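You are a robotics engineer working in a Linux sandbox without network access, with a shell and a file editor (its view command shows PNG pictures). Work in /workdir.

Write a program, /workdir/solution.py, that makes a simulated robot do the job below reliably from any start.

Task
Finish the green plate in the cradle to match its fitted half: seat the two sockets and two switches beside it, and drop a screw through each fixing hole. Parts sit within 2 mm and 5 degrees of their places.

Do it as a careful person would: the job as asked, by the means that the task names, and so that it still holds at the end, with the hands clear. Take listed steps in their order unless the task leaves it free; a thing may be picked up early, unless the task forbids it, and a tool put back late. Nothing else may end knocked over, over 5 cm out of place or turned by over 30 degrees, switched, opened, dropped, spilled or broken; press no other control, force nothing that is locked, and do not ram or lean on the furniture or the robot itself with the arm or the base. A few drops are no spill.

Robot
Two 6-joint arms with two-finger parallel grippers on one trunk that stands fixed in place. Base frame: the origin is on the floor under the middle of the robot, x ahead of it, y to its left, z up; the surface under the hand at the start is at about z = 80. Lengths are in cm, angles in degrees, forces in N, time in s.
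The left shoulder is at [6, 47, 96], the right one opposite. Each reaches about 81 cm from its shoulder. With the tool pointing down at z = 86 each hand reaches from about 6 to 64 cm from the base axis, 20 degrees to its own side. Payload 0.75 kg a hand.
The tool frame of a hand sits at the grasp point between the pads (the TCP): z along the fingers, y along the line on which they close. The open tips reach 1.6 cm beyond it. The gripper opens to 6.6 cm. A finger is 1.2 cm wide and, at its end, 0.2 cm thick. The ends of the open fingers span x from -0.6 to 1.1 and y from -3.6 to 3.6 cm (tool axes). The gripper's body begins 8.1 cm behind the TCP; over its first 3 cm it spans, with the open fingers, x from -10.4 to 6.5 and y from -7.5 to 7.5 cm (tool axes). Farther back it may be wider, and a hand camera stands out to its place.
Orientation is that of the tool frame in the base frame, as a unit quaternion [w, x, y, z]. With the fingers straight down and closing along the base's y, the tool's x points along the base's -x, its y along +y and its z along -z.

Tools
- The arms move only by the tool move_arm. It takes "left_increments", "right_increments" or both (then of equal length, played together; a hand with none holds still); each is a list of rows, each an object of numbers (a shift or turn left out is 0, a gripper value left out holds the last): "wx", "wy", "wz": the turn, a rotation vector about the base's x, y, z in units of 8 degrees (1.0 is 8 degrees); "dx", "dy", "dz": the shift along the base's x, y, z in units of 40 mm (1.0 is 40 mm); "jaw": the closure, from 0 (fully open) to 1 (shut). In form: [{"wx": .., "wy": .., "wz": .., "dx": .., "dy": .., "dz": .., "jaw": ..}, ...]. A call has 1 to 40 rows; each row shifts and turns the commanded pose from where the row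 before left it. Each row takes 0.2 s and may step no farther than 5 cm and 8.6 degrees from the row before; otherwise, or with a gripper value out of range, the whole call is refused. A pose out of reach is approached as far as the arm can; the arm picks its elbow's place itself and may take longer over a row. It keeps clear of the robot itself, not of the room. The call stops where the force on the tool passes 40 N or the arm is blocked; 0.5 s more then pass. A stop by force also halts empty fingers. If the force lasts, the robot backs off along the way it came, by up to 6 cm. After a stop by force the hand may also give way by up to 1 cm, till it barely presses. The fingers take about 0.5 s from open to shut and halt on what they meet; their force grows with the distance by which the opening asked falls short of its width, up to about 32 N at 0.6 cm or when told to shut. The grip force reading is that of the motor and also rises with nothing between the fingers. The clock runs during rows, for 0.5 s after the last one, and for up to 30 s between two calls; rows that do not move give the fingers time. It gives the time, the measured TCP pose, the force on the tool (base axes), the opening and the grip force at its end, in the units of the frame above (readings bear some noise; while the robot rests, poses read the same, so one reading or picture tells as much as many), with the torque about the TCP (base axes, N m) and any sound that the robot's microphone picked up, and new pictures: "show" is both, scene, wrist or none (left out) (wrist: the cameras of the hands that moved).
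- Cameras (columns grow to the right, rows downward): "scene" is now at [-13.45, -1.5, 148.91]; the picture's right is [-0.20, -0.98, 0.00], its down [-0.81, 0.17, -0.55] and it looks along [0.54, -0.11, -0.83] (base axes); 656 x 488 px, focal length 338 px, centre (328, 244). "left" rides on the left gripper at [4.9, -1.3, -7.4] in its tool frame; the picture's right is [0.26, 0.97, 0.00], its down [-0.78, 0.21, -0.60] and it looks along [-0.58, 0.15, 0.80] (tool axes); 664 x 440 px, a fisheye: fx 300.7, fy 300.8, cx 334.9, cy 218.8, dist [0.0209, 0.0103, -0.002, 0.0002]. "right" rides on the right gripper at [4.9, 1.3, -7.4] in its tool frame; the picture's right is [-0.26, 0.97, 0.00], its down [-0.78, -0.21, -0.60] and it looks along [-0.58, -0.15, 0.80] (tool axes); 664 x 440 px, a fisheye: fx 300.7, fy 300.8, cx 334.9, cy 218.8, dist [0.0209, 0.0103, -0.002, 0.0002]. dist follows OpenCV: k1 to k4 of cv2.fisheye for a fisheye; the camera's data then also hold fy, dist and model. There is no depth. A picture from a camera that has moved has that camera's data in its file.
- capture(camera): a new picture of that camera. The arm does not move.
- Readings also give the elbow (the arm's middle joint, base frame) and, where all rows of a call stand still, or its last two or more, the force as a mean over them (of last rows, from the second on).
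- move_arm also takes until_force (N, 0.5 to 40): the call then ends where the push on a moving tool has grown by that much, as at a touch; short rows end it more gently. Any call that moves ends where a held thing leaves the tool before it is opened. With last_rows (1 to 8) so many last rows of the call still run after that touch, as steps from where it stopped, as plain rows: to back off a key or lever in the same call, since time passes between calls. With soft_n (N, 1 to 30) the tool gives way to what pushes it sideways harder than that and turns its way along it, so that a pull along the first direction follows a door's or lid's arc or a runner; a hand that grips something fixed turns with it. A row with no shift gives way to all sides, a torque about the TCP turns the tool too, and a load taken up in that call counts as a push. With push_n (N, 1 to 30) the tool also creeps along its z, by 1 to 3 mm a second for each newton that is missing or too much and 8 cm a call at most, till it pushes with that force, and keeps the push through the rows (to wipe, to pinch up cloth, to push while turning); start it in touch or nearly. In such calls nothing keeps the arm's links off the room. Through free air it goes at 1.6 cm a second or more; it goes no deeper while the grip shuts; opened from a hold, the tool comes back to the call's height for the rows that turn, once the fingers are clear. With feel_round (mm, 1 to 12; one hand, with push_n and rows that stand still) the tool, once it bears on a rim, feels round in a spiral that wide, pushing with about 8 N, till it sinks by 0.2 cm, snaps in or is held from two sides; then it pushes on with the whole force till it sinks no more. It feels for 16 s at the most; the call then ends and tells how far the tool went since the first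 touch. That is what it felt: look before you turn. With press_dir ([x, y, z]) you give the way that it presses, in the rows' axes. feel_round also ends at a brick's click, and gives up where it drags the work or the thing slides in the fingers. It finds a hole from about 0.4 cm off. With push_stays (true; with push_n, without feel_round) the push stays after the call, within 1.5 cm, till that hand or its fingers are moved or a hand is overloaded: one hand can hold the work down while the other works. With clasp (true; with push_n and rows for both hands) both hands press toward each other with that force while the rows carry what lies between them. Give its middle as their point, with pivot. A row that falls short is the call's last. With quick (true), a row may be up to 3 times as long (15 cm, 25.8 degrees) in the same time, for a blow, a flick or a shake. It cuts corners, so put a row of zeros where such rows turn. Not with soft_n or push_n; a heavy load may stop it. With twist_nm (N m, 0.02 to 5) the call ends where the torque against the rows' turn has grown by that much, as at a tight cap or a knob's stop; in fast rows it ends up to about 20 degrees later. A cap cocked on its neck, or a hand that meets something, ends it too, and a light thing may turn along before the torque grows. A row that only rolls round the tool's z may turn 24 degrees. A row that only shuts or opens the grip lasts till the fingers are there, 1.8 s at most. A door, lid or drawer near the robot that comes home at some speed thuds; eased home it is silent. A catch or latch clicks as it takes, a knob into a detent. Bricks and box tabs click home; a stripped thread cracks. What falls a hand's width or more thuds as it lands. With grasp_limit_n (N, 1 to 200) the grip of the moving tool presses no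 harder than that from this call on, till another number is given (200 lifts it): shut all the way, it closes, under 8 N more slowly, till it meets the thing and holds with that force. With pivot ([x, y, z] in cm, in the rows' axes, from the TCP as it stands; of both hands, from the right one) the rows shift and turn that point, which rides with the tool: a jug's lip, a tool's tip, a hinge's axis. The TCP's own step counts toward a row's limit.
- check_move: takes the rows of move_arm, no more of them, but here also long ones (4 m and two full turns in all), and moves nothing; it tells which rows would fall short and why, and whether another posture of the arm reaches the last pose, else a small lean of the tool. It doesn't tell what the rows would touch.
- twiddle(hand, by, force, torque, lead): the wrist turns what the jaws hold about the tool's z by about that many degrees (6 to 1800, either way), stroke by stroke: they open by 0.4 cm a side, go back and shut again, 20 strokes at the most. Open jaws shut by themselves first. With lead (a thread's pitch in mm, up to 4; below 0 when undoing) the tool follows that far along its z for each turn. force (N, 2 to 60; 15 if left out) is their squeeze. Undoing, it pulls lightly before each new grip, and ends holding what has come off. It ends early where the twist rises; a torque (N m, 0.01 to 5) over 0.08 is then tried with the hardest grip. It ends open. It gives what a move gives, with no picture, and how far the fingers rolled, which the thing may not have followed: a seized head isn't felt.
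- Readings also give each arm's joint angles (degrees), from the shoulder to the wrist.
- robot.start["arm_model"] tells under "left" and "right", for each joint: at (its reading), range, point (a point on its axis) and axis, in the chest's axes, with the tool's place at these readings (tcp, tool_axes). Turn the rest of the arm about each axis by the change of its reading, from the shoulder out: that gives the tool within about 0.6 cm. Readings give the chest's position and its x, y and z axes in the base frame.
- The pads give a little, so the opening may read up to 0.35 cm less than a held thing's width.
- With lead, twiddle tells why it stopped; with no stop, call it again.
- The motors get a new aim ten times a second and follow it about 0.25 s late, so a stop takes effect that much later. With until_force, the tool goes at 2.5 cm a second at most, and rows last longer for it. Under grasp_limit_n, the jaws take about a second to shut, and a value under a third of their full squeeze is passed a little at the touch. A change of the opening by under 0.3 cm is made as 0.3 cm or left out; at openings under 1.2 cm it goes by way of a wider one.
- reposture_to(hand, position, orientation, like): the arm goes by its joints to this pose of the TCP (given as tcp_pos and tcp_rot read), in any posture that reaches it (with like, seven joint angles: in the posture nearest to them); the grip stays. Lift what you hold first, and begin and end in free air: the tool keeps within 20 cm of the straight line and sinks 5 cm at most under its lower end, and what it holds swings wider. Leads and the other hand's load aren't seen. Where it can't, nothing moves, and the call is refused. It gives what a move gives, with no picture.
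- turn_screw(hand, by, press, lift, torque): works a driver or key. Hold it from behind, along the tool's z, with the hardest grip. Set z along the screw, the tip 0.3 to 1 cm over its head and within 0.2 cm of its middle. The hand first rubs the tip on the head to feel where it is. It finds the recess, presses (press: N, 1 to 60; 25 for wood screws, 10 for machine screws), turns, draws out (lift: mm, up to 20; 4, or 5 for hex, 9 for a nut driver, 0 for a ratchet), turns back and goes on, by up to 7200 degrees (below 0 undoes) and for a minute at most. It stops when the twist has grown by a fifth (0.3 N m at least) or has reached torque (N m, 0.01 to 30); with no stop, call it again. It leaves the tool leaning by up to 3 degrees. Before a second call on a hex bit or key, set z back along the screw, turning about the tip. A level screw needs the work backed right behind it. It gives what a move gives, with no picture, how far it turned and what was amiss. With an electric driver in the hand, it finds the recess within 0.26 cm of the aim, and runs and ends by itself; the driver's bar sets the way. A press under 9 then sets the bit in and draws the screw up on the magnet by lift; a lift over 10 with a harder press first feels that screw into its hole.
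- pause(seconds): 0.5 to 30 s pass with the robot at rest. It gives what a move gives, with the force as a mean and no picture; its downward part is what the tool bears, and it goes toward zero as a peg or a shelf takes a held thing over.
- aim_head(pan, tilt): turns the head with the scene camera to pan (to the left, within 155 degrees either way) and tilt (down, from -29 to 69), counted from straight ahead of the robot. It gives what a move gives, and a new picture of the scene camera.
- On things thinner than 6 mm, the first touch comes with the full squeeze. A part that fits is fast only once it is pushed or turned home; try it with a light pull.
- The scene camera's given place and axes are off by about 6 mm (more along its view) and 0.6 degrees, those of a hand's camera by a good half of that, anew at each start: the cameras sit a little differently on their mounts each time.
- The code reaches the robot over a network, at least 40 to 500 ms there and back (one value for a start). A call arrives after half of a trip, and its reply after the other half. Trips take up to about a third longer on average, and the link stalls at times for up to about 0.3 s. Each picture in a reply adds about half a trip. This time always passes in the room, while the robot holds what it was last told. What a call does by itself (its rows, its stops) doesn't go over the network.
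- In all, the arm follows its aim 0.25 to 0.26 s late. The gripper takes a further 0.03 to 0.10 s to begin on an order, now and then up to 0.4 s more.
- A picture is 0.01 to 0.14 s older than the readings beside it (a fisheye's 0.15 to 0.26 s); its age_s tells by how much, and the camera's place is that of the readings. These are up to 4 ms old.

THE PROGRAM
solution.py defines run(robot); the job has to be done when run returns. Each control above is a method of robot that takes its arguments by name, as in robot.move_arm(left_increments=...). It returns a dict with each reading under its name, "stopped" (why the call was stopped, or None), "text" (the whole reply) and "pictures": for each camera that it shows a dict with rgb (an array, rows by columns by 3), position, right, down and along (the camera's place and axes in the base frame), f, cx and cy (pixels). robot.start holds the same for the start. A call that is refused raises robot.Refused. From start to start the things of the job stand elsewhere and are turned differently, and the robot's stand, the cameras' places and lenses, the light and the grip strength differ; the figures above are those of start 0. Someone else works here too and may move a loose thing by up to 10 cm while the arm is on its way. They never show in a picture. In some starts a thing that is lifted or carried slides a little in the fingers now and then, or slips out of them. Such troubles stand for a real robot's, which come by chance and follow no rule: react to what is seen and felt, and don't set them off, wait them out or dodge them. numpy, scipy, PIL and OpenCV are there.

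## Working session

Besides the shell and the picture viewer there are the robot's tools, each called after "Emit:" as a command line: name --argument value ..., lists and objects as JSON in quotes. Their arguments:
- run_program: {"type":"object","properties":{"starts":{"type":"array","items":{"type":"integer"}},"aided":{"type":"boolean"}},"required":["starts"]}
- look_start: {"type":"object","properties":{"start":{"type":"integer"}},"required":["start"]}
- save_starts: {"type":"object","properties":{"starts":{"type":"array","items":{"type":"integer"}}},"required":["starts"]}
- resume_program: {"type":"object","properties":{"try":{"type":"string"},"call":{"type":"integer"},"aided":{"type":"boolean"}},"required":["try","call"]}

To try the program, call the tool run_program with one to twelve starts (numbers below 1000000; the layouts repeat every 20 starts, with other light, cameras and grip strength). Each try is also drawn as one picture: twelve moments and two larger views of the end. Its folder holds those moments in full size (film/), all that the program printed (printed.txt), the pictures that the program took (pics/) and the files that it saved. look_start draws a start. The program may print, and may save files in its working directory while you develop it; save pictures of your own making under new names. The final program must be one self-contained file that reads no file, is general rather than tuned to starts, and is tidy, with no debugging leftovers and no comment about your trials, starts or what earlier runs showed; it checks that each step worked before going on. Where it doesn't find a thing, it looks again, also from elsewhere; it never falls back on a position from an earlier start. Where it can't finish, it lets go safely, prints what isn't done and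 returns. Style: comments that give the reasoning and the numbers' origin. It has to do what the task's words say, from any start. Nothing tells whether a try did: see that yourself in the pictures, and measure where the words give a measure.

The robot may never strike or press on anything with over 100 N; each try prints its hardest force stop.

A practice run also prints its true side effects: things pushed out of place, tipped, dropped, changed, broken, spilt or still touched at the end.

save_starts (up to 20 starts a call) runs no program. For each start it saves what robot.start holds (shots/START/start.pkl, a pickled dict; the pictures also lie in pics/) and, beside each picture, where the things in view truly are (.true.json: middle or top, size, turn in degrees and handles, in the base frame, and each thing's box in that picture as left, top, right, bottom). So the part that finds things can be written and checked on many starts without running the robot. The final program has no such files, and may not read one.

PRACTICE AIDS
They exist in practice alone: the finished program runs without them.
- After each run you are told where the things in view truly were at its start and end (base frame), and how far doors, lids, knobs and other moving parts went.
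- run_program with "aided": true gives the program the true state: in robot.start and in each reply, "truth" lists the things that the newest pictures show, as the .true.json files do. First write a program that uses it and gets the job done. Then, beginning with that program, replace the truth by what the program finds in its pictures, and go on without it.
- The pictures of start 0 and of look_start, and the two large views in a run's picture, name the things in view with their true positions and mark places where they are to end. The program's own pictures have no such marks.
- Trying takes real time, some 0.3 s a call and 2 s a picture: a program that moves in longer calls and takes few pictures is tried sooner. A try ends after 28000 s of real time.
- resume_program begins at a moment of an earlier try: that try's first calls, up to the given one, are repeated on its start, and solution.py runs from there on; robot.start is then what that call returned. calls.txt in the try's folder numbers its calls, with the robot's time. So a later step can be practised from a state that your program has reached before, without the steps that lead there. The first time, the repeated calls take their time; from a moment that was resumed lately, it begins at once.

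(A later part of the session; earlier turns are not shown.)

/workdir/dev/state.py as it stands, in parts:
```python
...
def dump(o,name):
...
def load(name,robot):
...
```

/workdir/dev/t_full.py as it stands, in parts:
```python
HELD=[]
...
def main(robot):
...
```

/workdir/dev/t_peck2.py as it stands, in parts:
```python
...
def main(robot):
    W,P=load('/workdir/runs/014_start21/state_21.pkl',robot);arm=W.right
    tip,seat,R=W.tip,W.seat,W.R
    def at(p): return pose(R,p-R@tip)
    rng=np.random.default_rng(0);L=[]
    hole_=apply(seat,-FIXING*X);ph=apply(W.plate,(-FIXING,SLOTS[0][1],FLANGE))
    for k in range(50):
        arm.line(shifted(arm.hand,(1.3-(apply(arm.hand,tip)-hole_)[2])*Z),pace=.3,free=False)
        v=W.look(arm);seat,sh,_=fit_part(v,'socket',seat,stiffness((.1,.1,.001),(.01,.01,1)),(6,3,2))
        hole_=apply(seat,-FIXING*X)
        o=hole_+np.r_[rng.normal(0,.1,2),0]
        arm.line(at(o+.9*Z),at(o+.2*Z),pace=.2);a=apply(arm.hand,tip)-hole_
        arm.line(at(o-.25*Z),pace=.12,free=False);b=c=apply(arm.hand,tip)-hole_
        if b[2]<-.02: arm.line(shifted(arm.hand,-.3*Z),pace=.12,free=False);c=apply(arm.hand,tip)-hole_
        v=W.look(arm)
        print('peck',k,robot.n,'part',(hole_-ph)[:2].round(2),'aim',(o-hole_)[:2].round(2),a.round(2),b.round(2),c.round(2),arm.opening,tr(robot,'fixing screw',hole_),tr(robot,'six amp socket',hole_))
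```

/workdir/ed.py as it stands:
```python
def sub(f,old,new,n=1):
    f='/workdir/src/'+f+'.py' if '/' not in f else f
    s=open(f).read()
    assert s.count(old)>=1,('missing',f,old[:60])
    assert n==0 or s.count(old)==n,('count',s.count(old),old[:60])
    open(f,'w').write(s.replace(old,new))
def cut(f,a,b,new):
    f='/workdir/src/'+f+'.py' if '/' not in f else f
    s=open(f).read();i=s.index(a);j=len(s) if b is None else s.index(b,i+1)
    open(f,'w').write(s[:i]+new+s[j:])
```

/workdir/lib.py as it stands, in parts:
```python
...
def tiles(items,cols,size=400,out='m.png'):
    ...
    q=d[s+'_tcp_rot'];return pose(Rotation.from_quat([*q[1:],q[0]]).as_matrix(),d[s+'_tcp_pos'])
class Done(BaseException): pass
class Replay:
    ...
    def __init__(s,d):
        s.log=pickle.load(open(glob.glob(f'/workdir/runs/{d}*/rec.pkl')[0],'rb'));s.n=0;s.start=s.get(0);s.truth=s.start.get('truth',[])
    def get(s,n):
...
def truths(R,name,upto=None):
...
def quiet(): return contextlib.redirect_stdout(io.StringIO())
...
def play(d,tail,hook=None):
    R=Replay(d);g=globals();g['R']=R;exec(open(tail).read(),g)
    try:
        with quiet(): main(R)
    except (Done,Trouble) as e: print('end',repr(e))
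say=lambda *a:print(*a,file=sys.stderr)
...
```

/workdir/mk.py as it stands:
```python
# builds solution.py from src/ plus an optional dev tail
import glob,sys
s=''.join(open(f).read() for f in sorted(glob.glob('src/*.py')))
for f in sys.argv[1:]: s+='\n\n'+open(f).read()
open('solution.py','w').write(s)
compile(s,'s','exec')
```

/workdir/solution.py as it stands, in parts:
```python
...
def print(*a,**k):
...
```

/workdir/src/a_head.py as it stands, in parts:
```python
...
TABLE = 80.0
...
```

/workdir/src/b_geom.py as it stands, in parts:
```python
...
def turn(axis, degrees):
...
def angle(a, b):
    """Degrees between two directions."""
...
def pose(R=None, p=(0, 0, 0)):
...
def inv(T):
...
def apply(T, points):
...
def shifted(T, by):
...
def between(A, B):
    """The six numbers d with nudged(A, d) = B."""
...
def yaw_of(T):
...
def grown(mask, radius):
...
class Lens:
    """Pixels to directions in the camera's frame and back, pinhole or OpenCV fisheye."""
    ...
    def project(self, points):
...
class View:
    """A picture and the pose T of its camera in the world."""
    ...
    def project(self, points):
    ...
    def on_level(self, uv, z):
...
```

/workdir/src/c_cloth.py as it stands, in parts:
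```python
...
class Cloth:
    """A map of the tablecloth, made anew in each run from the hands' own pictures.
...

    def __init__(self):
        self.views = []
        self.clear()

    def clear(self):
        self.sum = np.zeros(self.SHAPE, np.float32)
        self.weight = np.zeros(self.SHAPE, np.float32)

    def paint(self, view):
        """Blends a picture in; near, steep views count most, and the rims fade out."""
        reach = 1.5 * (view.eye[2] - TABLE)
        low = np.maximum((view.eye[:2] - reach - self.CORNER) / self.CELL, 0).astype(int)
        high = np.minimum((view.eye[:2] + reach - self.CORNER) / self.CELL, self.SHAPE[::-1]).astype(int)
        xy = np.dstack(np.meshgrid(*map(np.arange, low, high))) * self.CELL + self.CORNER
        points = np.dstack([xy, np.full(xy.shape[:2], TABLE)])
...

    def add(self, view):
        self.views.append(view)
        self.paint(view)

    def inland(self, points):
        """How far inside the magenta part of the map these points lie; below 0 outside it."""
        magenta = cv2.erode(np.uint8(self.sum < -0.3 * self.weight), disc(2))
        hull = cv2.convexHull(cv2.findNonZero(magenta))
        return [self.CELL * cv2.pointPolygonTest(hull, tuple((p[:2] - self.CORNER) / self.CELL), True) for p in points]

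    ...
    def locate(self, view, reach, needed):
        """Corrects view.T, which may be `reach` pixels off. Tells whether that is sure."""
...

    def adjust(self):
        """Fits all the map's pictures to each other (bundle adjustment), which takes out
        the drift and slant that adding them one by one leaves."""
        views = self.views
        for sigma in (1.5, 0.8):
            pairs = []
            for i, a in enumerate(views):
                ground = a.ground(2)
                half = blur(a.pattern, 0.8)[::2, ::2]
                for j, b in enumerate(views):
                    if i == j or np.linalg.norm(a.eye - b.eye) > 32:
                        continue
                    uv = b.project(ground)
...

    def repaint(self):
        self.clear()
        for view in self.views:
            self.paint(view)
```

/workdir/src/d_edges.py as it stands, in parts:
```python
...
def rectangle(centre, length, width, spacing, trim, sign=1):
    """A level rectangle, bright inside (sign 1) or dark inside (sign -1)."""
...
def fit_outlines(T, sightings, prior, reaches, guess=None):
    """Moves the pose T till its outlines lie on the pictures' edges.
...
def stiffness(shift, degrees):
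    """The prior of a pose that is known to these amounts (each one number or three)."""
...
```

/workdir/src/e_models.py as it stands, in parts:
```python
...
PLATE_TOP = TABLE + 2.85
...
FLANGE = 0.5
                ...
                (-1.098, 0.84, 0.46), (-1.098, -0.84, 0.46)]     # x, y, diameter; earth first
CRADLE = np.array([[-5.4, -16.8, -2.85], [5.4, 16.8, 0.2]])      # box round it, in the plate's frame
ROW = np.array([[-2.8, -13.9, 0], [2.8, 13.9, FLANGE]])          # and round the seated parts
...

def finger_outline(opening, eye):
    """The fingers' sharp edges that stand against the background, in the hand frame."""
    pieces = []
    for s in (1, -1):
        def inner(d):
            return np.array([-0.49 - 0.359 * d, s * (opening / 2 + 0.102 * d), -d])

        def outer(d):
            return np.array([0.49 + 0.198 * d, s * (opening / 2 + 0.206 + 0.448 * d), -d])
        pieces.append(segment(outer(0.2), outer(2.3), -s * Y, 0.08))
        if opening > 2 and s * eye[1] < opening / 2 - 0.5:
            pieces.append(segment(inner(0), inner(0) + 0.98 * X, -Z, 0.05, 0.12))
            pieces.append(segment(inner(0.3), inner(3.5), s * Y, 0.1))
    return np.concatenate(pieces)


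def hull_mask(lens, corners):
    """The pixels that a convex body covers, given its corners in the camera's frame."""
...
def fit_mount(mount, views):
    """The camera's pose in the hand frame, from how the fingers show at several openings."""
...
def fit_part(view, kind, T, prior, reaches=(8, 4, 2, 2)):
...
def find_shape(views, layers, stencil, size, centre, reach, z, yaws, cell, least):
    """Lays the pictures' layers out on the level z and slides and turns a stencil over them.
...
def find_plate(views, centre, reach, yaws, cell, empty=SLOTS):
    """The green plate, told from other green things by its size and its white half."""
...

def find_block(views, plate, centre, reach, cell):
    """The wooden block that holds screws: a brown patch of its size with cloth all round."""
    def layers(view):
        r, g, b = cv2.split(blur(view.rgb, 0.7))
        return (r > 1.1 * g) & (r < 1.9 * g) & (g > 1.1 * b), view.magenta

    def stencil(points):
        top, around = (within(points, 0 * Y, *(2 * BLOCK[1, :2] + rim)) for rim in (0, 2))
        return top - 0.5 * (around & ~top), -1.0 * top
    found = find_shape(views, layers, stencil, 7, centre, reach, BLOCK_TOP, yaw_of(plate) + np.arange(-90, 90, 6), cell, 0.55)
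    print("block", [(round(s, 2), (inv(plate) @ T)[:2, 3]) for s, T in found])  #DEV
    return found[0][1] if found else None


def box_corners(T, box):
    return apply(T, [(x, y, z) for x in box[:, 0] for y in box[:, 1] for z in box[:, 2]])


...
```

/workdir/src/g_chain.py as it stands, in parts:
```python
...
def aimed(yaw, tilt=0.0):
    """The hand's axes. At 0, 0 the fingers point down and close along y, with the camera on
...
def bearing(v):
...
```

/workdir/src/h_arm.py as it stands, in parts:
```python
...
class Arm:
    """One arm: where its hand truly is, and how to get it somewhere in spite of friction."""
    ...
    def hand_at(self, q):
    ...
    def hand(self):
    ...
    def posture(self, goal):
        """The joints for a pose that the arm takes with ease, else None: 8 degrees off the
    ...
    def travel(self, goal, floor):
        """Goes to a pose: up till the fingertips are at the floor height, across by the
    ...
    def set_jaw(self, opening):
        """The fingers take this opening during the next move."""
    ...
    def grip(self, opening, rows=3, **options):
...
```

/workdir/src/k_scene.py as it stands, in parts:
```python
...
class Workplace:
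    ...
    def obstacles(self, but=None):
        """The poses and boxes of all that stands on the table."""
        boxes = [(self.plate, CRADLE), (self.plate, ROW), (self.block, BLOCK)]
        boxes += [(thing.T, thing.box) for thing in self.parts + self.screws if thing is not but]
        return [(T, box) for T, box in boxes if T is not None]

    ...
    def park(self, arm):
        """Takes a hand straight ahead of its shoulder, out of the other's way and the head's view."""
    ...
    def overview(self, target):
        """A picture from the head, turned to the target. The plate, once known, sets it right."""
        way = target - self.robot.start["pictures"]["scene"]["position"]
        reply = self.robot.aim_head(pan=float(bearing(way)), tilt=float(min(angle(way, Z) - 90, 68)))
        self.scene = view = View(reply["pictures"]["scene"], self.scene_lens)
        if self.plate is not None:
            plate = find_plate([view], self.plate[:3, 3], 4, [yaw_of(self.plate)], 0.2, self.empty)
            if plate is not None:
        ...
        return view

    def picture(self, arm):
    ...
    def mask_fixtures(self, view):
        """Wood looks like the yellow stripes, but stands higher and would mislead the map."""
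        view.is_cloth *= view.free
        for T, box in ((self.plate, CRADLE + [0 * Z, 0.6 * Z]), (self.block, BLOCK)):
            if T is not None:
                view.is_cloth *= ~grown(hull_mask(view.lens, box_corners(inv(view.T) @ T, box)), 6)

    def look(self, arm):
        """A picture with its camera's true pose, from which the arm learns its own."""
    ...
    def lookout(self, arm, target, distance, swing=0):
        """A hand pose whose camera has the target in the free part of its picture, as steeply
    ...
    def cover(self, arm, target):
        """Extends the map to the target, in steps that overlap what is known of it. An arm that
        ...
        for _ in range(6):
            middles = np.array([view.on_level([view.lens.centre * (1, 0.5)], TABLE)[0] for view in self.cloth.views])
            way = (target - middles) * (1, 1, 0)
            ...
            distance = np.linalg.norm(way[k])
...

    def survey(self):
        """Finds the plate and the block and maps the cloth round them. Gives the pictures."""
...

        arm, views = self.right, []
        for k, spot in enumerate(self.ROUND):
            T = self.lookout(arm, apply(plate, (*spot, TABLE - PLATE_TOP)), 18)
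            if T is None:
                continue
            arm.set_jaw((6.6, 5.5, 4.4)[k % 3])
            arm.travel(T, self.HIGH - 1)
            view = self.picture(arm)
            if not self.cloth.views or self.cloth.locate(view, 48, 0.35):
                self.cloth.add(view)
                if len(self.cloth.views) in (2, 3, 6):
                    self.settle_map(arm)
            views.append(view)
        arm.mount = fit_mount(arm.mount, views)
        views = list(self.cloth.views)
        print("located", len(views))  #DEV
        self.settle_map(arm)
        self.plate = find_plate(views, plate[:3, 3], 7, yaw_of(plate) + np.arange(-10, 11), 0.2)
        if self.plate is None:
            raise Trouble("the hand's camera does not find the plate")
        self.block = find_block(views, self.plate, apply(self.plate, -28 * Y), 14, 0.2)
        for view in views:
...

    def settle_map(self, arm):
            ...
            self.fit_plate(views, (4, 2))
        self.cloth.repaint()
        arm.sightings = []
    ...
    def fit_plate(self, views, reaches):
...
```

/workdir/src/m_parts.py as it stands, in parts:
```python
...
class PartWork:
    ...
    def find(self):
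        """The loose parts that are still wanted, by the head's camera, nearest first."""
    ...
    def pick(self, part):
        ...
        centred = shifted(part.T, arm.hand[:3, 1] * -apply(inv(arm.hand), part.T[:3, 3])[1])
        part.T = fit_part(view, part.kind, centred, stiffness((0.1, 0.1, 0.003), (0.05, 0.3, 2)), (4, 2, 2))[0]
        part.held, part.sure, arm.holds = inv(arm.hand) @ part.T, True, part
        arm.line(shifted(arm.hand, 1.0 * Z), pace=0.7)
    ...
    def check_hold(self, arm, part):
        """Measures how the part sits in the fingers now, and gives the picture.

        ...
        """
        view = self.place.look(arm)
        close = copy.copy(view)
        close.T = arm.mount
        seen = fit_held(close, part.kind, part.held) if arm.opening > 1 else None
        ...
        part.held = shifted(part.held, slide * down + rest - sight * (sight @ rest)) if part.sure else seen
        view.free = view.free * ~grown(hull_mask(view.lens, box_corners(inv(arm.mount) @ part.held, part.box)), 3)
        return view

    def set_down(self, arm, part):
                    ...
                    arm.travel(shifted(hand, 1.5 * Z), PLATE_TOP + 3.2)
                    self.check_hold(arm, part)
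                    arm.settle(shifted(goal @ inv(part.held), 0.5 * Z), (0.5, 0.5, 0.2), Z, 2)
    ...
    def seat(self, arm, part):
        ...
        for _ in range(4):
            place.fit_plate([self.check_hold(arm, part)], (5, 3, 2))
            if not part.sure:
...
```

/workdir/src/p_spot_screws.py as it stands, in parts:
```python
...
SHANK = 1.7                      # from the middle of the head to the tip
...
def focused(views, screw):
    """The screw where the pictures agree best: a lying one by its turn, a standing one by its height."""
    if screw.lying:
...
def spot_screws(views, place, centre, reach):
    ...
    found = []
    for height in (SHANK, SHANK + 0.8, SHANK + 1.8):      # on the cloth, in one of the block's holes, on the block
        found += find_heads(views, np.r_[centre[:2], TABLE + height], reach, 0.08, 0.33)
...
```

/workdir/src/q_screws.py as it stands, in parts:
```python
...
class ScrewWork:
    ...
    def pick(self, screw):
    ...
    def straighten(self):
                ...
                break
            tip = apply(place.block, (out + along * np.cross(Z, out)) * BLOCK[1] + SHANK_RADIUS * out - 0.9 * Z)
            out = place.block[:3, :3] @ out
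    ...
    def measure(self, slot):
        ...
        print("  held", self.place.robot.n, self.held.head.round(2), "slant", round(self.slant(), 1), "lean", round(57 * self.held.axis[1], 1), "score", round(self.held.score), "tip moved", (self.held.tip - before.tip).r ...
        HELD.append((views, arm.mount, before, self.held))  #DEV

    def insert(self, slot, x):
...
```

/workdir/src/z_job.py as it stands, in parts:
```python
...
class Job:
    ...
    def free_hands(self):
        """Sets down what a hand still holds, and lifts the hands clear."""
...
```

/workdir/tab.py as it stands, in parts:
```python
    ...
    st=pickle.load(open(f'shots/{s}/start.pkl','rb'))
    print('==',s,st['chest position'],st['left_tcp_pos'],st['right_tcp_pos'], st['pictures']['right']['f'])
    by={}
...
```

View /workdir/m.png

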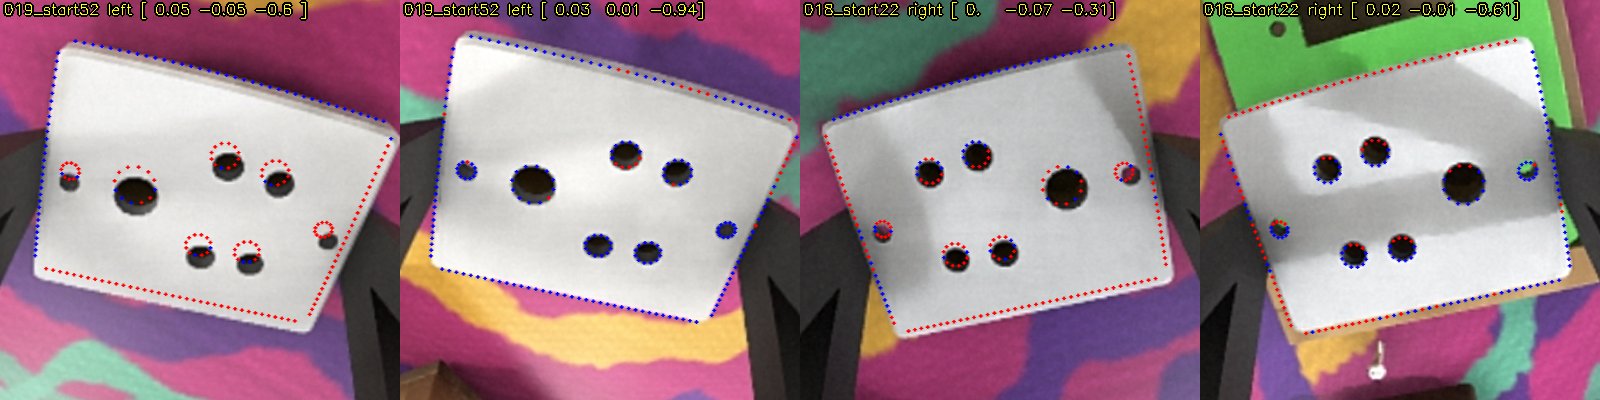

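```bash
cd /workdir && cp -r src /workdir/st/src_019 && cat > e.py <<'E'
exec(open('ed.py').read())
# cloth keeps no pictures
sub('c_cloth','''    def __init__(self):
        self.views = []
        self.clear()

    def clear(self):
        self.sum''','''    def __init__(self, views=()):
        self.middles = []                    # the table points that its pictures were aimed at
        self.sum''')
sub('c_cloth','''        self.weight = np.zeros(self.SHAPE, np.float32)

    def paint(self, view):
        """Blends a picture in; near, steep views count most, and the rims fade out."""
''','''        self.weight = np.zeros(self.SHAPE, np.float32)
        for view in views:
            self.add(view)

    def add(self, view):
        """Blends a picture in; near, steep views count most, and the rims fade out."""
        self.middles.append(view.on_level([view.lens.centre * (1, 0.5)], TABLE)[0])
''')
cut('c_cloth','''    def add(self, view):
        self.views.append''','    def inland','')
s=open('src/c_cloth.py').read()
i=s.index('    def adjust(self):');j=s.index('    def repaint')
body=s[i:j].replace('    def adjust(self):','    def adjust(views):').replace("        views = self.views\n","").replace("all the map's pictures","the pictures")
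body=''.join(l[4:] if l.startswith('    ') else l for l in body.splitlines(True))
open('src/c_cloth.py','w').write(s[:i]+'\n'+body.rstrip()+'\n')
sub('k_scene',"middles = np.array([view.on_level([view.lens.centre * (1, 0.5)], TABLE)[0] for view in self.cloth.views])","middles = np.array(self.cloth.middles)")
cut('k_scene','        arm, views = self.right, []','        self.plate = find_plate(views','''        arm, views = self.right, []
        for k, spot in enumerate(self.ROUND):
            T = self.lookout(arm, apply(plate, (*spot, TABLE - PLATE_TOP)), 18)
            if T is None:
                continue
            arm.set_jaw((6.6, 5.5, 4.4)[k % 3])
            arm.travel(T, self.HIGH - 1)
            view = self.picture(arm)
            if not views or self.cloth.locate(view, 48, 0.35):
                views.append(view)
                self.cloth.add(view)
                if len(views) in (2, 3, 6):
                    self.settle_map(arm, views)
        arm.mount = fit_mount(arm.mount, views)
        print("located", len(views))  #DEV
        self.settle_map(arm, views)
''')
cut('k_scene','        self.block = find_block(views, self.plate, apply','        if self.plate is not None:\n            self.fit_plate','''        self.block = find_block(views, self.plate)
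        for view in views:
            self.mask_fixtures(view)
        self.settle_map(arm, views)
        self.block = find_block(views, self.plate)
        return views

    def settle_map(self, arm, views):
        """Fits the map's pictures together, and the arm's errors to them. Pictures alone leave
        the scale open: it comes from the plate, once that is found."""
        adjust(views)
''')
sub('k_scene',"self.cloth.repaint()","self.cloth = Cloth(views)")
# fixtures
cut('e_models','CRADLE = ','\n\ndef finger_outline','''# Boxes, as two opposite corners. The cradle is a board with a U-shaped support at each end.
CRADLE = np.array([[-4.8, -16.4, -2.85], [4.8, 16.4, 0.15]])
CRADLE_PIECES = np.array([[[-4.8, -16.4, -2.85], [4.8, 16.4, -2.2]], [[-3.9, -16.4, -2.85], [3.9, 16.4, 0]],
                          [[-4.8, -16.4, -2.85], [4.8, -12.8, 0.15]], [[-4.8, 12.8, -2.85], [4.8, 16.4, 0.15]]])
ROW = np.array([[-2.8, -13.9, 0], [2.8, 13.9, FLANGE]])          # round the seated parts
BLOCK = np.array([[-2.8, -5.6, -1.4], [2.8, 5.6, 0]])            # the wooden block with holes for screws
BLOCK_TOP = TABLE + 1.4
''')
sub('e_models','def find_block(views, plate, centre, reach, cell):','def find_block(views, plate):')
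cut('e_models','    found = find_shape(views, layers, stencil, 7, centre','\n\ndef box_corners','''    found = find_shape(views, layers, stencil, 7, apply(plate, -28 * Y), 14, BLOCK_TOP,
                       yaw_of(plate) + np.arange(-90, 90, 6), 0.2, 0.55)
    if not found:
        return None
    rim = rectangle(-0.04 * Z, *(2 * BLOCK[1, :2] - 0.04), 0.2, 0.5)          # its edges are rounded
    T, share, _ = fit_outlines(found[0][1], lambda T: [(view, view.rgb[..., 1], rim, 8, view.free) for view in views],
                               stiffness((1, 1, 1e-4), (1e-3, 1e-3, 5)), (8, 4, 2))
    print("block", round(found[0][0], 2), (inv(plate) @ T)[:2, 3], round(share, 2))  #DEV
    return T if share > 0.3 else found[0][1]
''')
sub('k_scene',"boxes = [(self.plate, CRADLE), (self.plate, ROW), (self.block, BLOCK)]","boxes = [(self.plate, box) for box in (*CRADLE_PIECES, ROW)] + [(self.block, BLOCK)]")
sub('k_scene',"CRADLE + [0 * Z, 0.6 * Z]), (self.block, BLOCK)):","CRADLE + [0 * Z, 0.6 * Z]), (self.block, BLOCK)):")
sub('k_scene',"box_corners(inv(view.T) @ T, box)), 6)","box_corners(inv(view.T) @ T, box)), 12)")
sub('q_screws',"SHANK_RADIUS * out - 0.9 * Z)","SHANK_RADIUS * out - 0.6 * Z)")
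sub('p_spot_screws',"(SHANK, SHANK + 0.8, SHANK + 1.8)","(SHANK, SHANK + 0.8, SHANK + 1.4)")
# no refit while a part hides the near edges
sub('m_parts',"place.fit_plate([self.check_hold(arm, part)], (5, 3, 2))","self.check_hold(arm, part)")
sub('m_parts','''        view.free = view.free * ~grown(hull_mask(view.lens, box_corners(inv(arm.mount) @ part.held, part.box)), 3)
        return view
''','')
sub('m_parts',"now, and gives the picture.","now.")
sub('m_parts','''        view = self.place.look(arm)
        close = copy.copy(view)
''','''        close = self.place.look(arm)
''')
sub('m_parts','''        part.T = fit_part(view, part.kind, centred, stiffness((0.1, 0.1, 0.003), (0.05, 0.3, 2)), (4, 2, 2))[0]
''','''        aside = np.cross(Z, arm.hand[:3, 1])
        fits = [fit_part(view, part.kind, shifted(centred, by * aside), stiffness((0.2, 0.2, 0.003), (0.2, 0.2, 3)), (6, 3, 2, 2))
                for by in (0, 0.15, -0.15, 0.3, -0.3)]
        part.T = max(fits, key=lambda fit: fit[2])[0]
        print("  first fit", [fit[2] for fit in fits], between(centred, part.T)[:3].round(2))  #DEV
''')
sub('q_screws','''        HELD.append((views, arm.mount, before, self.held))  #DEV
''','')
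E
python3 e.py && cat > dev/rec.py <<'E'
import pickle, time, traceback
np.set_printoptions(precision=3,suppress=True,linewidth=200)
class Recorder:
    def __init__(s,robot):
        s.r=robot;s.start=robot.start;s.Refused=robot.Refused;s.f=open('rec.pkl','wb');s.put('start',{},robot.start);s.truth=robot.start.get('truth',[]);s.n=0
    def put(s,name,kw,r):
        r=dict(r);r['pictures']={k:{**p,'rgb':cv2.imencode('.png',np.asarray(p['rgb'],np.uint8),[cv2.IMWRITE_PNG_COMPRESSION,1])[1]} for k,p in r.get('pictures',{}).items()}
        pickle.dump((name,kw,r),s.f);s.f.flush()
    def __getattr__(s,name):
        def f(**kw):
            r=getattr(s.r,name)(**kw);s.n+=1;s.put(name,kw,r);s.truth=r.get('truth',[]);return r
        return f
def run(robot):
    if type(robot).__name__=='Replay': return main(robot)
    R=Recorder(robot);t=time.process_time()
    try: main(R)
    except Exception: traceback.print_exc()
    finally:
        import resource
        print('cpu',round(time.process_time()-t),'MB',resource.getrusage(0).ru_maxrss>>10)
E
python3 - <<'E'
exec(open('/workdir/ed.py').read())
sub('/workdir/lib.py',"s.log=pickle.load(open(glob.glob(f'/workdir/runs/{d}*/rec.pkl')[0],'rb'));s.n=0","s.log=readlog(sorted(glob.glob(f'/workdir/runs/{d}*/rec.pkl'))[0]);s.name=d;s.n=0")
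sub('/workdir/lib.py',"class Done(BaseException)","""def readlog(f):
    f=open(f,'rb');L=[]
    try:
        while 1: L.append(pickle.load(f))
    except Exception: pass
    return L[0] if isinstance(L[0],list) else L
class Done(BaseException)""")
E
cat > t2.py <<'E'
exec(open('lib.py').read())
import resource
_c=None
play(sys.argv[1],'dev/t_full.py')
say(resource.getrusage(0).ru_maxrss>>10)
E
python3 t2.py 019_start40; grep "first fit\|  hold\|block" log.txt | cut -c1-120
```

```text
end Done('119 move_arm')468
grep: log.txt: No such file or directory
```

```bash
cd /workdir && head -3 dev/t_full.py; cat >> dev/rec.py <<'E'
import builtins
_LOG=open('log.txt','w')
def print(*a,**k):
    builtins.print(*a,**k,file=_LOG,flush=True)
say=builtins.print
E
sed -i '/^HELD=\[\]/d' dev/t_full.py
python3 - <<'E'
exec(open('/workdir/ed.py').read())
sub('/workdir/lib.py',"        with quiet(): main(R)","        with open('/tmp/log.txt','w') as f,contextlib.redirect_stdout(f): main(R)")
E
python3 t2.py 019_start52;  grep "first fit\|  hold\|block" /tmp/log.txt | cut -c1-120; python3 t2.py 018_start22;  grep "first fit\|  hold\|block" /tmp/log.txt | cut -c1-120
```

```text
HELD=[]
def checkpoint(J):
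    R=J.place.robot
end Done('110 move_arm')
block 0.93 [ -2.891 -26.59 ] 0.75
block 0.92 [ -2.99  -26.512] 0.79
  first fit [147, 133, 149, 84, 146] [-0.02  0.03  0.  ]
  hold True [-0.   -0.   -0.01  0.03  0.01  0.01] slide -0.01 rest 0.0
  first fit [65, 13, 64, 12, 127] [ 0.4  -0.11  0.  ]
  hold True [ 0.17 -0.08 -0.24  0.   -0.01  0.  ] slide 0.01 rest 4.6
  first fit [128, 128, 128, 77, 128] [0.02 0.01 0.  ]
  hold True [-0.02  0.    0.02 -0.   -0.02  0.02] slide -0.01 rest 0.1
end Done('58 move_arm')
block 0.9 [ -2.858 -26.638] 0.81
block 0.91 [ -2.974 -26.514] 0.8
  first fit [164, 164, 165, 67, 117] [-0.06 -0.05  0.  ]
  hold True [-0.01  0.01 -0.    0.03  0.01 -0.04] slide -0.01 rest 0.0496
519
```

```bash
cd /workdir && cat > dev/t_drop.py <<'E'
def main(robot):
    global J,W,DATA
    J=Job(robot);W=J.place;P=J.parts;DATA=[]
    J.screws.spot(W.survey())
    rng=np.random.default_rng(int(abs(robot.start['right_tcp_pos'][0])*100))
    parts=P.find();used=[]
    for part in parts:
      try:
        W.park(W.left);W.park(W.right)
        arm,direct=P.pick(part)
        for _ in range(300):
            p=apply(W.plate,(rng.uniform(-11,5),rng.uniform(-12,26),rng.uniform(2.8,4)))
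            T=pose(aimed(bearing(p-arm.chain.shoulder)+rng.uniform(-80,80),rng.uniform(-15,15)),p)
            if arm.posture(T) is not None and np.linalg.norm((p-W.right.chain.shoulder)[:2])<56 and all(np.linalg.norm((p-q)[:2])>8 for q in used+[o.T[:3,3] for o in W.parts if o is not part]): break
        arm.travel(T,PLATE_TOP+4.5)
        arm.grip(6.6);arm.holds=None;used.append(p);W.parts.remove(part)
        W.park(arm);sc=W.overview(apply(W.plate,12*Y));arm=W.right
        t=min([t for t in robot.truth if t['name'] in('six amp socket','piano switch') and part.kind in t['name']],key=lambda t:np.linalg.norm(t['centre']-p))
        say(robot.n,part.kind,apply(inv(W.plate),t['centre']).round(1),t['tilt'])
        c=np.array(t['centre']);V=[]
        W.cover(arm,c)
        for swing in (0,60,-60):
            T=W.lookout(arm,c,15,swing)
            if T is not None: arm.travel(T,W.HIGH);V.append(W.look(arm))
        if type(robot).__name__=='Replay': DATA.append((part.kind,t,sc,V))
      except Trouble as e:
        say(e);J.free_hands()
E
python3 mk.py dev/rec.py dev/t_drop.py
```

```text
(no output)
```

Emit:
run_program --starts '[43,44,46,48,50,53,55,56]' --aided true

```text
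start 43: the program ran to its end; ended at 317 s after 110 calls; force stops 0; side effects: none; picture: runs/020_start43/film.png
truly, at the start (base frame, cm): six amp socket middle [65.1, -10.7, 81.0], turned -55.0 degrees; piano switch middle [38.6, 5.7, 81.2], turned 29.0 degrees; piano switch middle [46.7, 9.6, 81.2], turned 167.0 degrees; six amp socket middle [46.6, -1.6, 81.0], turned -100.0 degrees; half-fitted plate middle [47.8, -25.0, 82.4], turned -90.0 degrees
truly, at the end (base frame, cm): six amp socket middle [37.3, -16.6, 81.0], turned -60.0 degrees; fixing screw middle [33.1, -52.6, 80.9], turned -78.0 degrees; piano switch middle [38.4, 12.1, 81.2], turned 29.0 degrees; piano switch middle [37.0, -0.9, 81.2], turned 154.0 degrees; six amp socket middle [34.5, -27.4, 81.0], turned -178.0 degrees; half-fitted plate middle [47.8, -25.0, 82.4], turned -90.0 degrees; cover plate middle [66.8, -43.4, 80.1], turned 164.0 degrees
truly, parts that move: fan regulator knob turns from 0 (shut) to 240 (open) degrees: 0 at the start, 0 to 0 on the way, 0 at the end; red fan regulator board second rocker turns from -8 (shut) to 8 (open) degrees: -8 at the start, -8 to -8 on the way, -8 at the end; blue switchboard second rocker turns from -8 (shut) to 8 (open) degrees: -8 at the start, -8 to -8 on the way, -8 at the end
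52 socket [-13.   -2.4  -1.9] 0
the switch is not where it was seen
79 socket [-10.1   8.3  -1.8] 0
out of the left arm's reach

start 44: the program ran to its end; ended at 361 s after 127 calls; force stops 0; side effects: none; picture: runs/020_start44/film.png
truly, at the start (base frame, cm): six amp socket middle [52.1, 3.8, 81.0], turned 164.0 degrees; fixing screw middle [23.1, -37.1, 80.2], turned 66.0 degrees; piano switch middle [35.5, 8.5, 81.2], turned -47.0 degrees; fixing screw middle [30.8, -37.9, 80.2], turned -79.0 degrees; piano switch middle [56.0, 16.7, 81.2], turned -7.0 degrees; fixing screw middle [44.3, -39.0, 80.9], turned 63.0 degrees; six amp socket middle [26.6, 0.4, 81.0], turned -24.0 degrees; half-fitted plate middle [37.8, -20.0, 82.4], turned -90.0 degrees
truly, at the end (base frame, cm): six amp socket middle [36.2, -0.8, 81.0], turned 88.0 degrees; fixing screw middle [23.1, -37.1, 80.2], turned 66.0 degrees; fixing screw middle [33.3, -45.1, 81.7], turned -90.0 degrees; piano switch middle [29.5, 0.2, 80.9], turned 23.0 degrees; fixing screw middle [30.8, -37.9, 80.2], turned -79.0 degrees; piano switch middle [28.4, -10.2, 81.2], turned -72.0 degrees; six amp socket middle [28.0, -29.2, 81.0], turned -101.0 degrees; fixing screw middle [35.9, -56.8, 80.9], turned -135.0 degrees; half-fitted plate middle [37.8, -20.0, 82.4], turned -90.0 degrees; cover plate middle [56.8, -38.4, 80.1], turned 164.0 degrees; upturned back box middle [75.1, -7.6, 82.3], turned -143.0 degrees
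truly, parts that move: fan regulator knob turns from 0 (shut) to 240 (open) degrees: 0 at the start, 0 to 0 on the way, 0 at the end; red fan regulator board second rocker turns from -8 (shut) to 8 (open) degrees: -8 at the start, -8 to -8 on the way, -8 at the end; red fan regulator board first rocker turns from -8 (shut) to 8 (open) degrees: -8 at the start, -8 to -8 on the way, -8 at the end
49 socket [-10.1  -9.1  -1.9] 0
75 switch [-8.4 20.3 -1.9] 70
99 socket [-1.7 19.3 -1.8] 0
121 switch [-9.6  9.9 -1.6] 0

start 46: the program ran to its end; ended at 374 s after 126 calls; force stops 0; side effects: none; picture: runs/020_start46/film.png
truly, at the start (base frame, cm): six amp socket middle [43.4, 0.3, 81.0], turned 60.0 degrees; fixing screw middle [24.7, -36.5, 80.9], turned 37.0 degrees; fixing screw middle [22.2, -54.4, 80.9], turned -10.0 degrees; piano switch middle [33.3, 3.9, 81.2], turned -19.0 degrees; fixing screw middle [33.3, -52.9, 81.7], turned -90.0 degrees; fixing screw middle [27.2, -54.5, 80.9], turned 57.0 degrees; piano switch middle [42.8, 12.7, 81.2], turned -135.0 degrees; fixing screw middle [28.8, -39.6, 80.9], turned 111.0 degrees; six amp socket middle [25.9, -8.1, 81.0], turned 148.0 degrees; fixing screw middle [34.0, -44.0, 80.9], turned -96.0 degrees; half-fitted plate middle [37.8, -25.0, 82.4], turned -90.0 degrees; cover plate middle [56.8, -43.4, 80.1], turned 164.0 degrees; upturned back box middle [75.1, -12.6, 82.3], turned -143.0 degrees
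truly, at the end (base frame, cm): 
truly, parts that move: fan regulator knob turns from 0 (shut) to 240 (open) degrees: 0 at the start, 0 to 0 on the way, 0 at the end; red fan regulator board second rocker turns from -8 (shut) to 8 (open) degrees: -8 at the start, -8 to -8 on the way, -8 at the end; red fan regulator board first rocker turns from -8 (shut) to 8 (open) degrees: -8 at the start, -8 to -8 on the way, -8 at the end
49 socket [ 1.8 20.1 -1. ] 65
77 switch [-7.4 -8.4 -2. ] 70
99 socket [-7.6  7.7 -1.8] 0
Traceback (most recent call last):
  File "solution.py", line 2009, in run
    try: main(R)
         ~~~~^^^
  File "solution.py", line 2038, in main
    t=min([t for t in robot.truth if t['name'] in('six amp socket','piano switch') and part.kind in t['name']],key=lambda t:np.linalg.norm(t['centre']-p))
ValueError: min() iterable argument is empty

start 48: the program ran to its end; ended at 317 s after 121 calls; force stops 0; side effects: none; picture: runs/020_start48/film.png
truly, at the start (base frame, cm): six amp socket middle [57.1, 12.3, 81.0], turned -141.0 degrees; fixing screw middle [35.5, -27.3, 80.9], turned -168.0 degrees; fixing screw middle [43.3, -35.1, 81.7], turned -90.0 degrees; piano switch middle [42.2, 24.8, 81.2], turned 60.0 degrees; fixing screw middle [39.0, -49.8, 80.9], turned -166.0 degrees; fixing screw middle [36.2, -46.1, 80.9], turned -93.0 degrees; piano switch middle [67.6, 14.5, 81.2], turned -38.0 degrees; six amp socket middle [43.7, 13.2, 81.0], turned 84.0 degrees; fixing screw middle [50.0, -36.3, 80.9], turned 64.0 degrees; half-fitted plate middle [47.8, -10.0, 82.4], turned -90.0 degrees
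truly, at the end (base frame, cm): six amp socket middle [37.6, 3.2, 81.0], turned 92.0 degrees; fixing screw middle [35.5, -27.3, 80.9], turned -168.0 degrees; piano switch middle [40.1, 22.9, 80.9], turned 27.0 degrees; fixing screw middle [39.0, -49.8, 80.9], turned -166.0 degrees; piano switch middle [36.6, -5.7, 81.2], turned -70.0 degrees; six amp socket middle [43.1, 14.4, 81.0], turned 77.0 degrees; half-fitted plate middle [47.8, -10.0, 82.4], turned -90.0 degrees; cover plate middle [66.8, -28.4, 80.1], turned 164.0 degrees
truly, parts that move: fan regulator knob turns from 0 (shut) to 240 (open) degrees: 0 at the start, 0 to 0 on the way, 0 at the end; red fan regulator board second rocker turns from -8 (shut) to 8 (open) degrees: -8 at the start, -8 to -8 on the way, -8 at the end; red fan regulator board first rocker turns from -8 (shut) to 8 (open) degrees: -8 at the start, -8 to -8 on the way, -8 at the end
out of the left arm's reach
55 letting go the socket cannot be set down
75 socket [-10.8  13.4  -1.8] 0
out of the left arm's reach
98 letting go the switch cannot be set down
out of the left arm's reach

start 50: the program ran to its end; ended at 356 s after 127 calls; force stops 0; side effects: none; picture: runs/020_start50/film.png
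truly, at the start (base frame, cm): six amp socket middle [55.5, 2.5, 81.0], turned 148.0 degrees; fixing screw middle [48.9, -34.8, 80.9], turned 60.0 degrees; fixing screw middle [33.8, -31.5, 80.9], turned 53.0 degrees; piano switch middle [46.0, 11.4, 81.2], turned -110.0 degrees; fixing screw middle [31.5, -37.7, 80.2], turned 121.0 degrees; fixing screw middle [34.3, -48.1, 80.9], turned -131.0 degrees; piano switch middle [59.2, 13.8, 81.2], turned -34.0 degrees; six amp socket middle [32.6, 13.0, 81.0], turned -16.0 degrees; half-fitted plate middle [42.8, -15.0, 82.4], turned -90.0 degrees; cover plate middle [61.8, -33.4, 80.1], turned 164.0 degrees
truly, at the end (base frame, cm): 
truly, parts that move: fan regulator knob turns from 0 (shut) to 240 (open) degrees: 0 at the start, 0 to 0 on the way, 0 at the end; red fan regulator board second rocker turns from -8 (shut) to 8 (open) degrees: -8 at the start, -8 to -8 on the way, -8 at the end; red fan regulator board first rocker turns from -8 (shut) to 8 (open) degrees: -8 at the start, -8 to -8 on the way, -8 at the end
56 socket [-10.1   9.3  -1.8] 0
out of the left arm's reach
105 switch [-4.9 21.4 -1.6] 180
Traceback (most recent call last):
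  File "solution.py", line 2009, in run
    try: main(R)
         ~~~~^^^
  File "solution.py", line 2038, in main
    t=min([t for t in robot.truth if t['name'] in('six amp socket','piano switch') and part.kind in t['name']],key=lambda t:np.linalg.norm(t['centre']-p))
ValueError: min() iterable argument is empty

start 53: the program ran to its end; ended at 331 s after 122 calls; force stops 0; side effects: none; picture: runs/020_start53/film.png
truly, at the start (base frame, cm): six amp socket middle [41.4, 2.2, 81.0], turned 91.0 degrees; fixing screw middle [28.7, -35.0, 80.9], turned -32.0 degrees; piano switch middle [33.6, 11.3, 81.2], turned -57.0 degrees; fixing screw middle [30.6, -47.7, 80.9], turned -148.0 degrees; piano switch middle [56.9, 10.0, 81.2], turned -168.0 degrees; six amp socket middle [33.4, 2.4, 81.0], turned -38.0 degrees; fixing screw middle [33.9, -45.8, 80.9], turned 2.0 degrees; half-fitted plate middle [42.8, -20.0, 82.4], turned -90.0 degrees; cover plate middle [61.8, -38.4, 80.1], turned 164.0 degrees
truly, at the end (base frame, cm): six amp socket middle [34.2, -15.5, 81.8], turned 52.0 degrees; fixing screw middle [34.7, -33.0, 80.9], turned -65.0 degrees; fixing screw middle [28.7, -35.0, 80.9], turned -32.0 degrees; piano switch middle [36.4, 2.1, 80.9], turned -137.0 degrees; fixing screw middle [34.4, -56.2, 80.9], turned -126.0 degrees; piano switch middle [32.0, 1.2, 81.2], turned 166.0 degrees; six amp socket middle [36.0, -22.8, 81.0], turned -179.0 degrees; half-fitted plate middle [42.8, -20.0, 82.4], turned -90.0 degrees; cover plate middle [61.8, -38.4, 80.1], turned 164.0 degrees
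truly, parts that move: fan regulator knob turns from 0 (shut) to 240 (open) degrees: 0 at the start, 0 to 0 on the way, 0 at the end; red fan regulator board second rocker turns from -8 (shut) to 8 (open) degrees: -8 at the start, -8 to -8 on the way, -8 at the end; red fan regulator board first rocker turns from -8 (shut) to 8 (open) degrees: -8 at the start, -8 to -8 on the way, -8 at the end
48 socket [-5.9 -2.9 -1.8] 0
70 socket [-7.6  4.4 -1. ] 65
95 switch [-5.2 22.  -1.9] 70
out of the left arm's reach

start 55: the program ran to its end; ended at 311 s after 120 calls; force stops 0; side effects: none; picture: runs/020_start55/film.png
truly, at the start (base frame, cm): six amp socket middle [51.2, -19.2, 81.0], turned -58.0 degrees; fixing screw middle [24.5, -42.5, 80.9], turned 49.0 degrees; fixing screw middle [27.1, -57.6, 80.9], turned -83.0 degrees; piano switch middle [30.8, -0.2, 81.2], turned 100.0 degrees; fixing screw middle [22.3, -55.7, 80.9], turned 163.0 degrees; piano switch middle [57.4, -1.1, 81.2], turned 0.0 degrees; six amp socket middle [28.6, -15.0, 81.0], turned 174.0 degrees; fixing screw middle [29.5, -71.0, 80.9], turned 79.0 degrees; half-fitted plate middle [37.8, -30.0, 82.4], turned -90.0 degrees; cover plate middle [56.8, -48.4, 80.1], turned 164.0 degrees
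truly, at the end (base frame, cm): 
truly, parts that move: fan regulator knob turns from 0 (shut) to 240 (open) degrees: 0 at the start, 0 to 0 on the way, 0 at the end; red fan regulator board second rocker turns from -8 (shut) to 8 (open) degrees: -8 at the start, -8 to -8 on the way, -8 at the end; red fan regulator board first rocker turns from -8 (shut) to 8 (open) degrees: -8 at the start, -8 to -8 on the way, -8 at the end
48 socket [-0.7 -1.5  0.9] 49
70 switch [-9.5  9.9 -1.9] 70
95 socket [  0.5 -11.5   1. ] 27
Traceback (most recent call last):
  File "solution.py", line 2009, in run
    try: main(R)
         ~~~~^^^
  File "solution.py", line 2038, in main
    t=min([t for t in robot.truth if t['name'] in('six amp socket','piano switch') and part.kind in t['name']],key=lambda t:np.linalg.norm(t['centre']-p))
ValueError: min() iterable argument is empty

start 56: the program ran to its end; ended at 373 s after 140 calls; force stops 0; side effects: none; picture: runs/020_start56/film.png
truly, at the start (base frame, cm): six amp socket middle [33.7, 12.9, 81.0], turned 68.0 degrees; fixing screw middle [28.5, -25.0, 80.9], turned 2.0 degrees; piano switch middle [27.5, 19.8, 81.2], turned -109.0 degrees; fixing screw middle [25.6, -39.1, 80.9], turned 81.0 degrees; piano switch middle [44.7, 22.5, 81.2], turned -49.0 degrees; fixing screw middle [43.5, -27.9, 80.9], turned -152.0 degrees; six amp socket middle [26.5, 3.4, 81.0], turned 94.0 degrees; fixing screw middle [44.4, -30.5, 80.9], turned 175.0 degrees; fixing screw middle [40.1, -29.6, 80.9], turned -134.0 degrees; half-fitted plate middle [37.8, -10.0, 82.4], turned -90.0 degrees
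truly, at the end (base frame, cm): six amp socket middle [23.1, 1.0, 81.0], turned 151.0 degrees; fixing screw middle [33.3, -35.1, 81.7], turned -90.0 degrees; piano switch middle [27.1, -5.3, 81.2], turned 163.0 degrees; fixing screw middle [25.6, -39.1, 80.9], turned 81.0 degrees; fixing screw middle [26.7, -47.3, 80.9], turned -38.0 degrees; piano switch middle [28.0, 19.9, 80.9], turned -79.0 degrees; six amp socket middle [29.5, -28.3, 81.4], turned -73.0 degrees; fixing screw middle [44.4, -30.5, 80.9], turned 175.0 degrees; half-fitted plate middle [37.8, -10.0, 82.4], turned -90.0 degrees; cover plate middle [56.8, -28.4, 80.1], turned 164.0 degrees
truly, parts that move: fan regulator knob turns from 0 (shut) to 240 (open) degrees: 0 at the start, 0 to 0 on the way, 0 at the end; red fan regulator board second rocker turns from -8 (shut) to 8 (open) degrees: -8 at the start, -8 to -8 on the way, -8 at the end; red fan regulator board first rocker turns from -8 (shut) to 8 (open) degrees: -8 at the start, -8 to -8 on the way, -8 at the end
58 socket [ -8.1 -18.5  -1.5] 173
88 socket [-14.1  10.9  -1.8] 0
112 switch [-10.2   4.5  -1.6] 180
134 switch [-10.2   4.5  -1.6] 180
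```

```bash
cd /workdir; tail -qn1 runs/020*/log.txt | tr '\n' ' '; cat > t2.py <<'E'
exec(open('lib.py').read())
import traceback,gzip
d=sys.argv[1]
_s=Arm.straight
def straight(s,goals,q):
    try: return _s(s,goals,q)
    except Trouble:
        print(d,R.n,[f'{f.name}:{f.lineno}' for f in traceback.extract_stack()[-4:-1]],s.hand_at(q)[:3,3].round(1),goals[-1][:3,3].round(1),round(angle(goals[-1][:3,2],-Z)),np.degrees(q).round(),file=sys.stderr);raise
Arm.straight=straight
say=lambda *a:0
try: play(d,'dev/t_drop.py')
except ValueError: pass
pt=truths(R,'half-fitted plate',40)[0];P=W.plate@inv(pose(turn(Z,pt['yaw']+90),[*pt['centre'][:2],PLATE_TOP]))
def enc(v): return dict(rgb=cv2.imencode('.png',np.uint8(v.rgb))[1],T=v.T,free=cv2.imencode('.png',np.uint8(v.free))[1],located=getattr(v,'located',0))
pickle.dump(dict(plate=W.plate,pics={c:{k:v for k,v in R.start['pictures'][c].items() if k!='rgb'} for c in ('scene','right')},D=[(k,{**t,'at':apply(P,t['centre'])},enc(sc),[enc(v) for v in V]) for k,t,sc,V in DATA]),open(f'st/drop_{d[-2:]}.pkl','wb'))
E
for s in 43 44 46 48 50 53 55 56; do echo 020_start$s; done | xargs -P2 -n1 python3 t2.py
```

```text
cpu 34 MB 403 cpu 34 MB 404 cpu 32 MB 402 cpu 41 MB 405 cpu 37 MB 409 cpu 34 MB 409 cpu 33 MB 400 cpu 34 MB 407 
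```

```bash
cd /workdir && cat > dl.py <<'E'
exec(open('lib.py').read())
def drops():
    for f in sorted(glob.glob('st/drop_*.pkl')):
        o=pickle.load(open(f,'rb'));L={}
        def dec(e,c):
            im=cv2.imdecode(e['rgb'],1)
            if c not in L: L[c]=Lens({**o['pics'][c],'rgb':im})
            v=View({**o['pics'][c],'rgb':im},L[c]);v.T=e['T'];v.free=np.float32(cv2.imdecode(e['free'],0));v.located=e['located'];return v
        for k,t,sc,V in o['D']: yield f[8:10],o['plate'],k,t,dec(sc,'scene'),[dec(v,'right') for v in V]
E
cat > t.py <<'E'
exec(open('dl.py').read())
it=[]
for n,P,k,t,sc,V in drops():
    if t['tilt']>5 and len(it)<48:
        it.append((sc.rgb,sc.project(t['at']),28,f"{n} {t['tilt']} {t['foot_top_z']}"))
        for v in (V+V+V)[:3]: it.append((v.rgb,v.project(t['at']),90,v.located))
tiles(it,8,200)
E
python3 t.py
```

```text
(no output)
```

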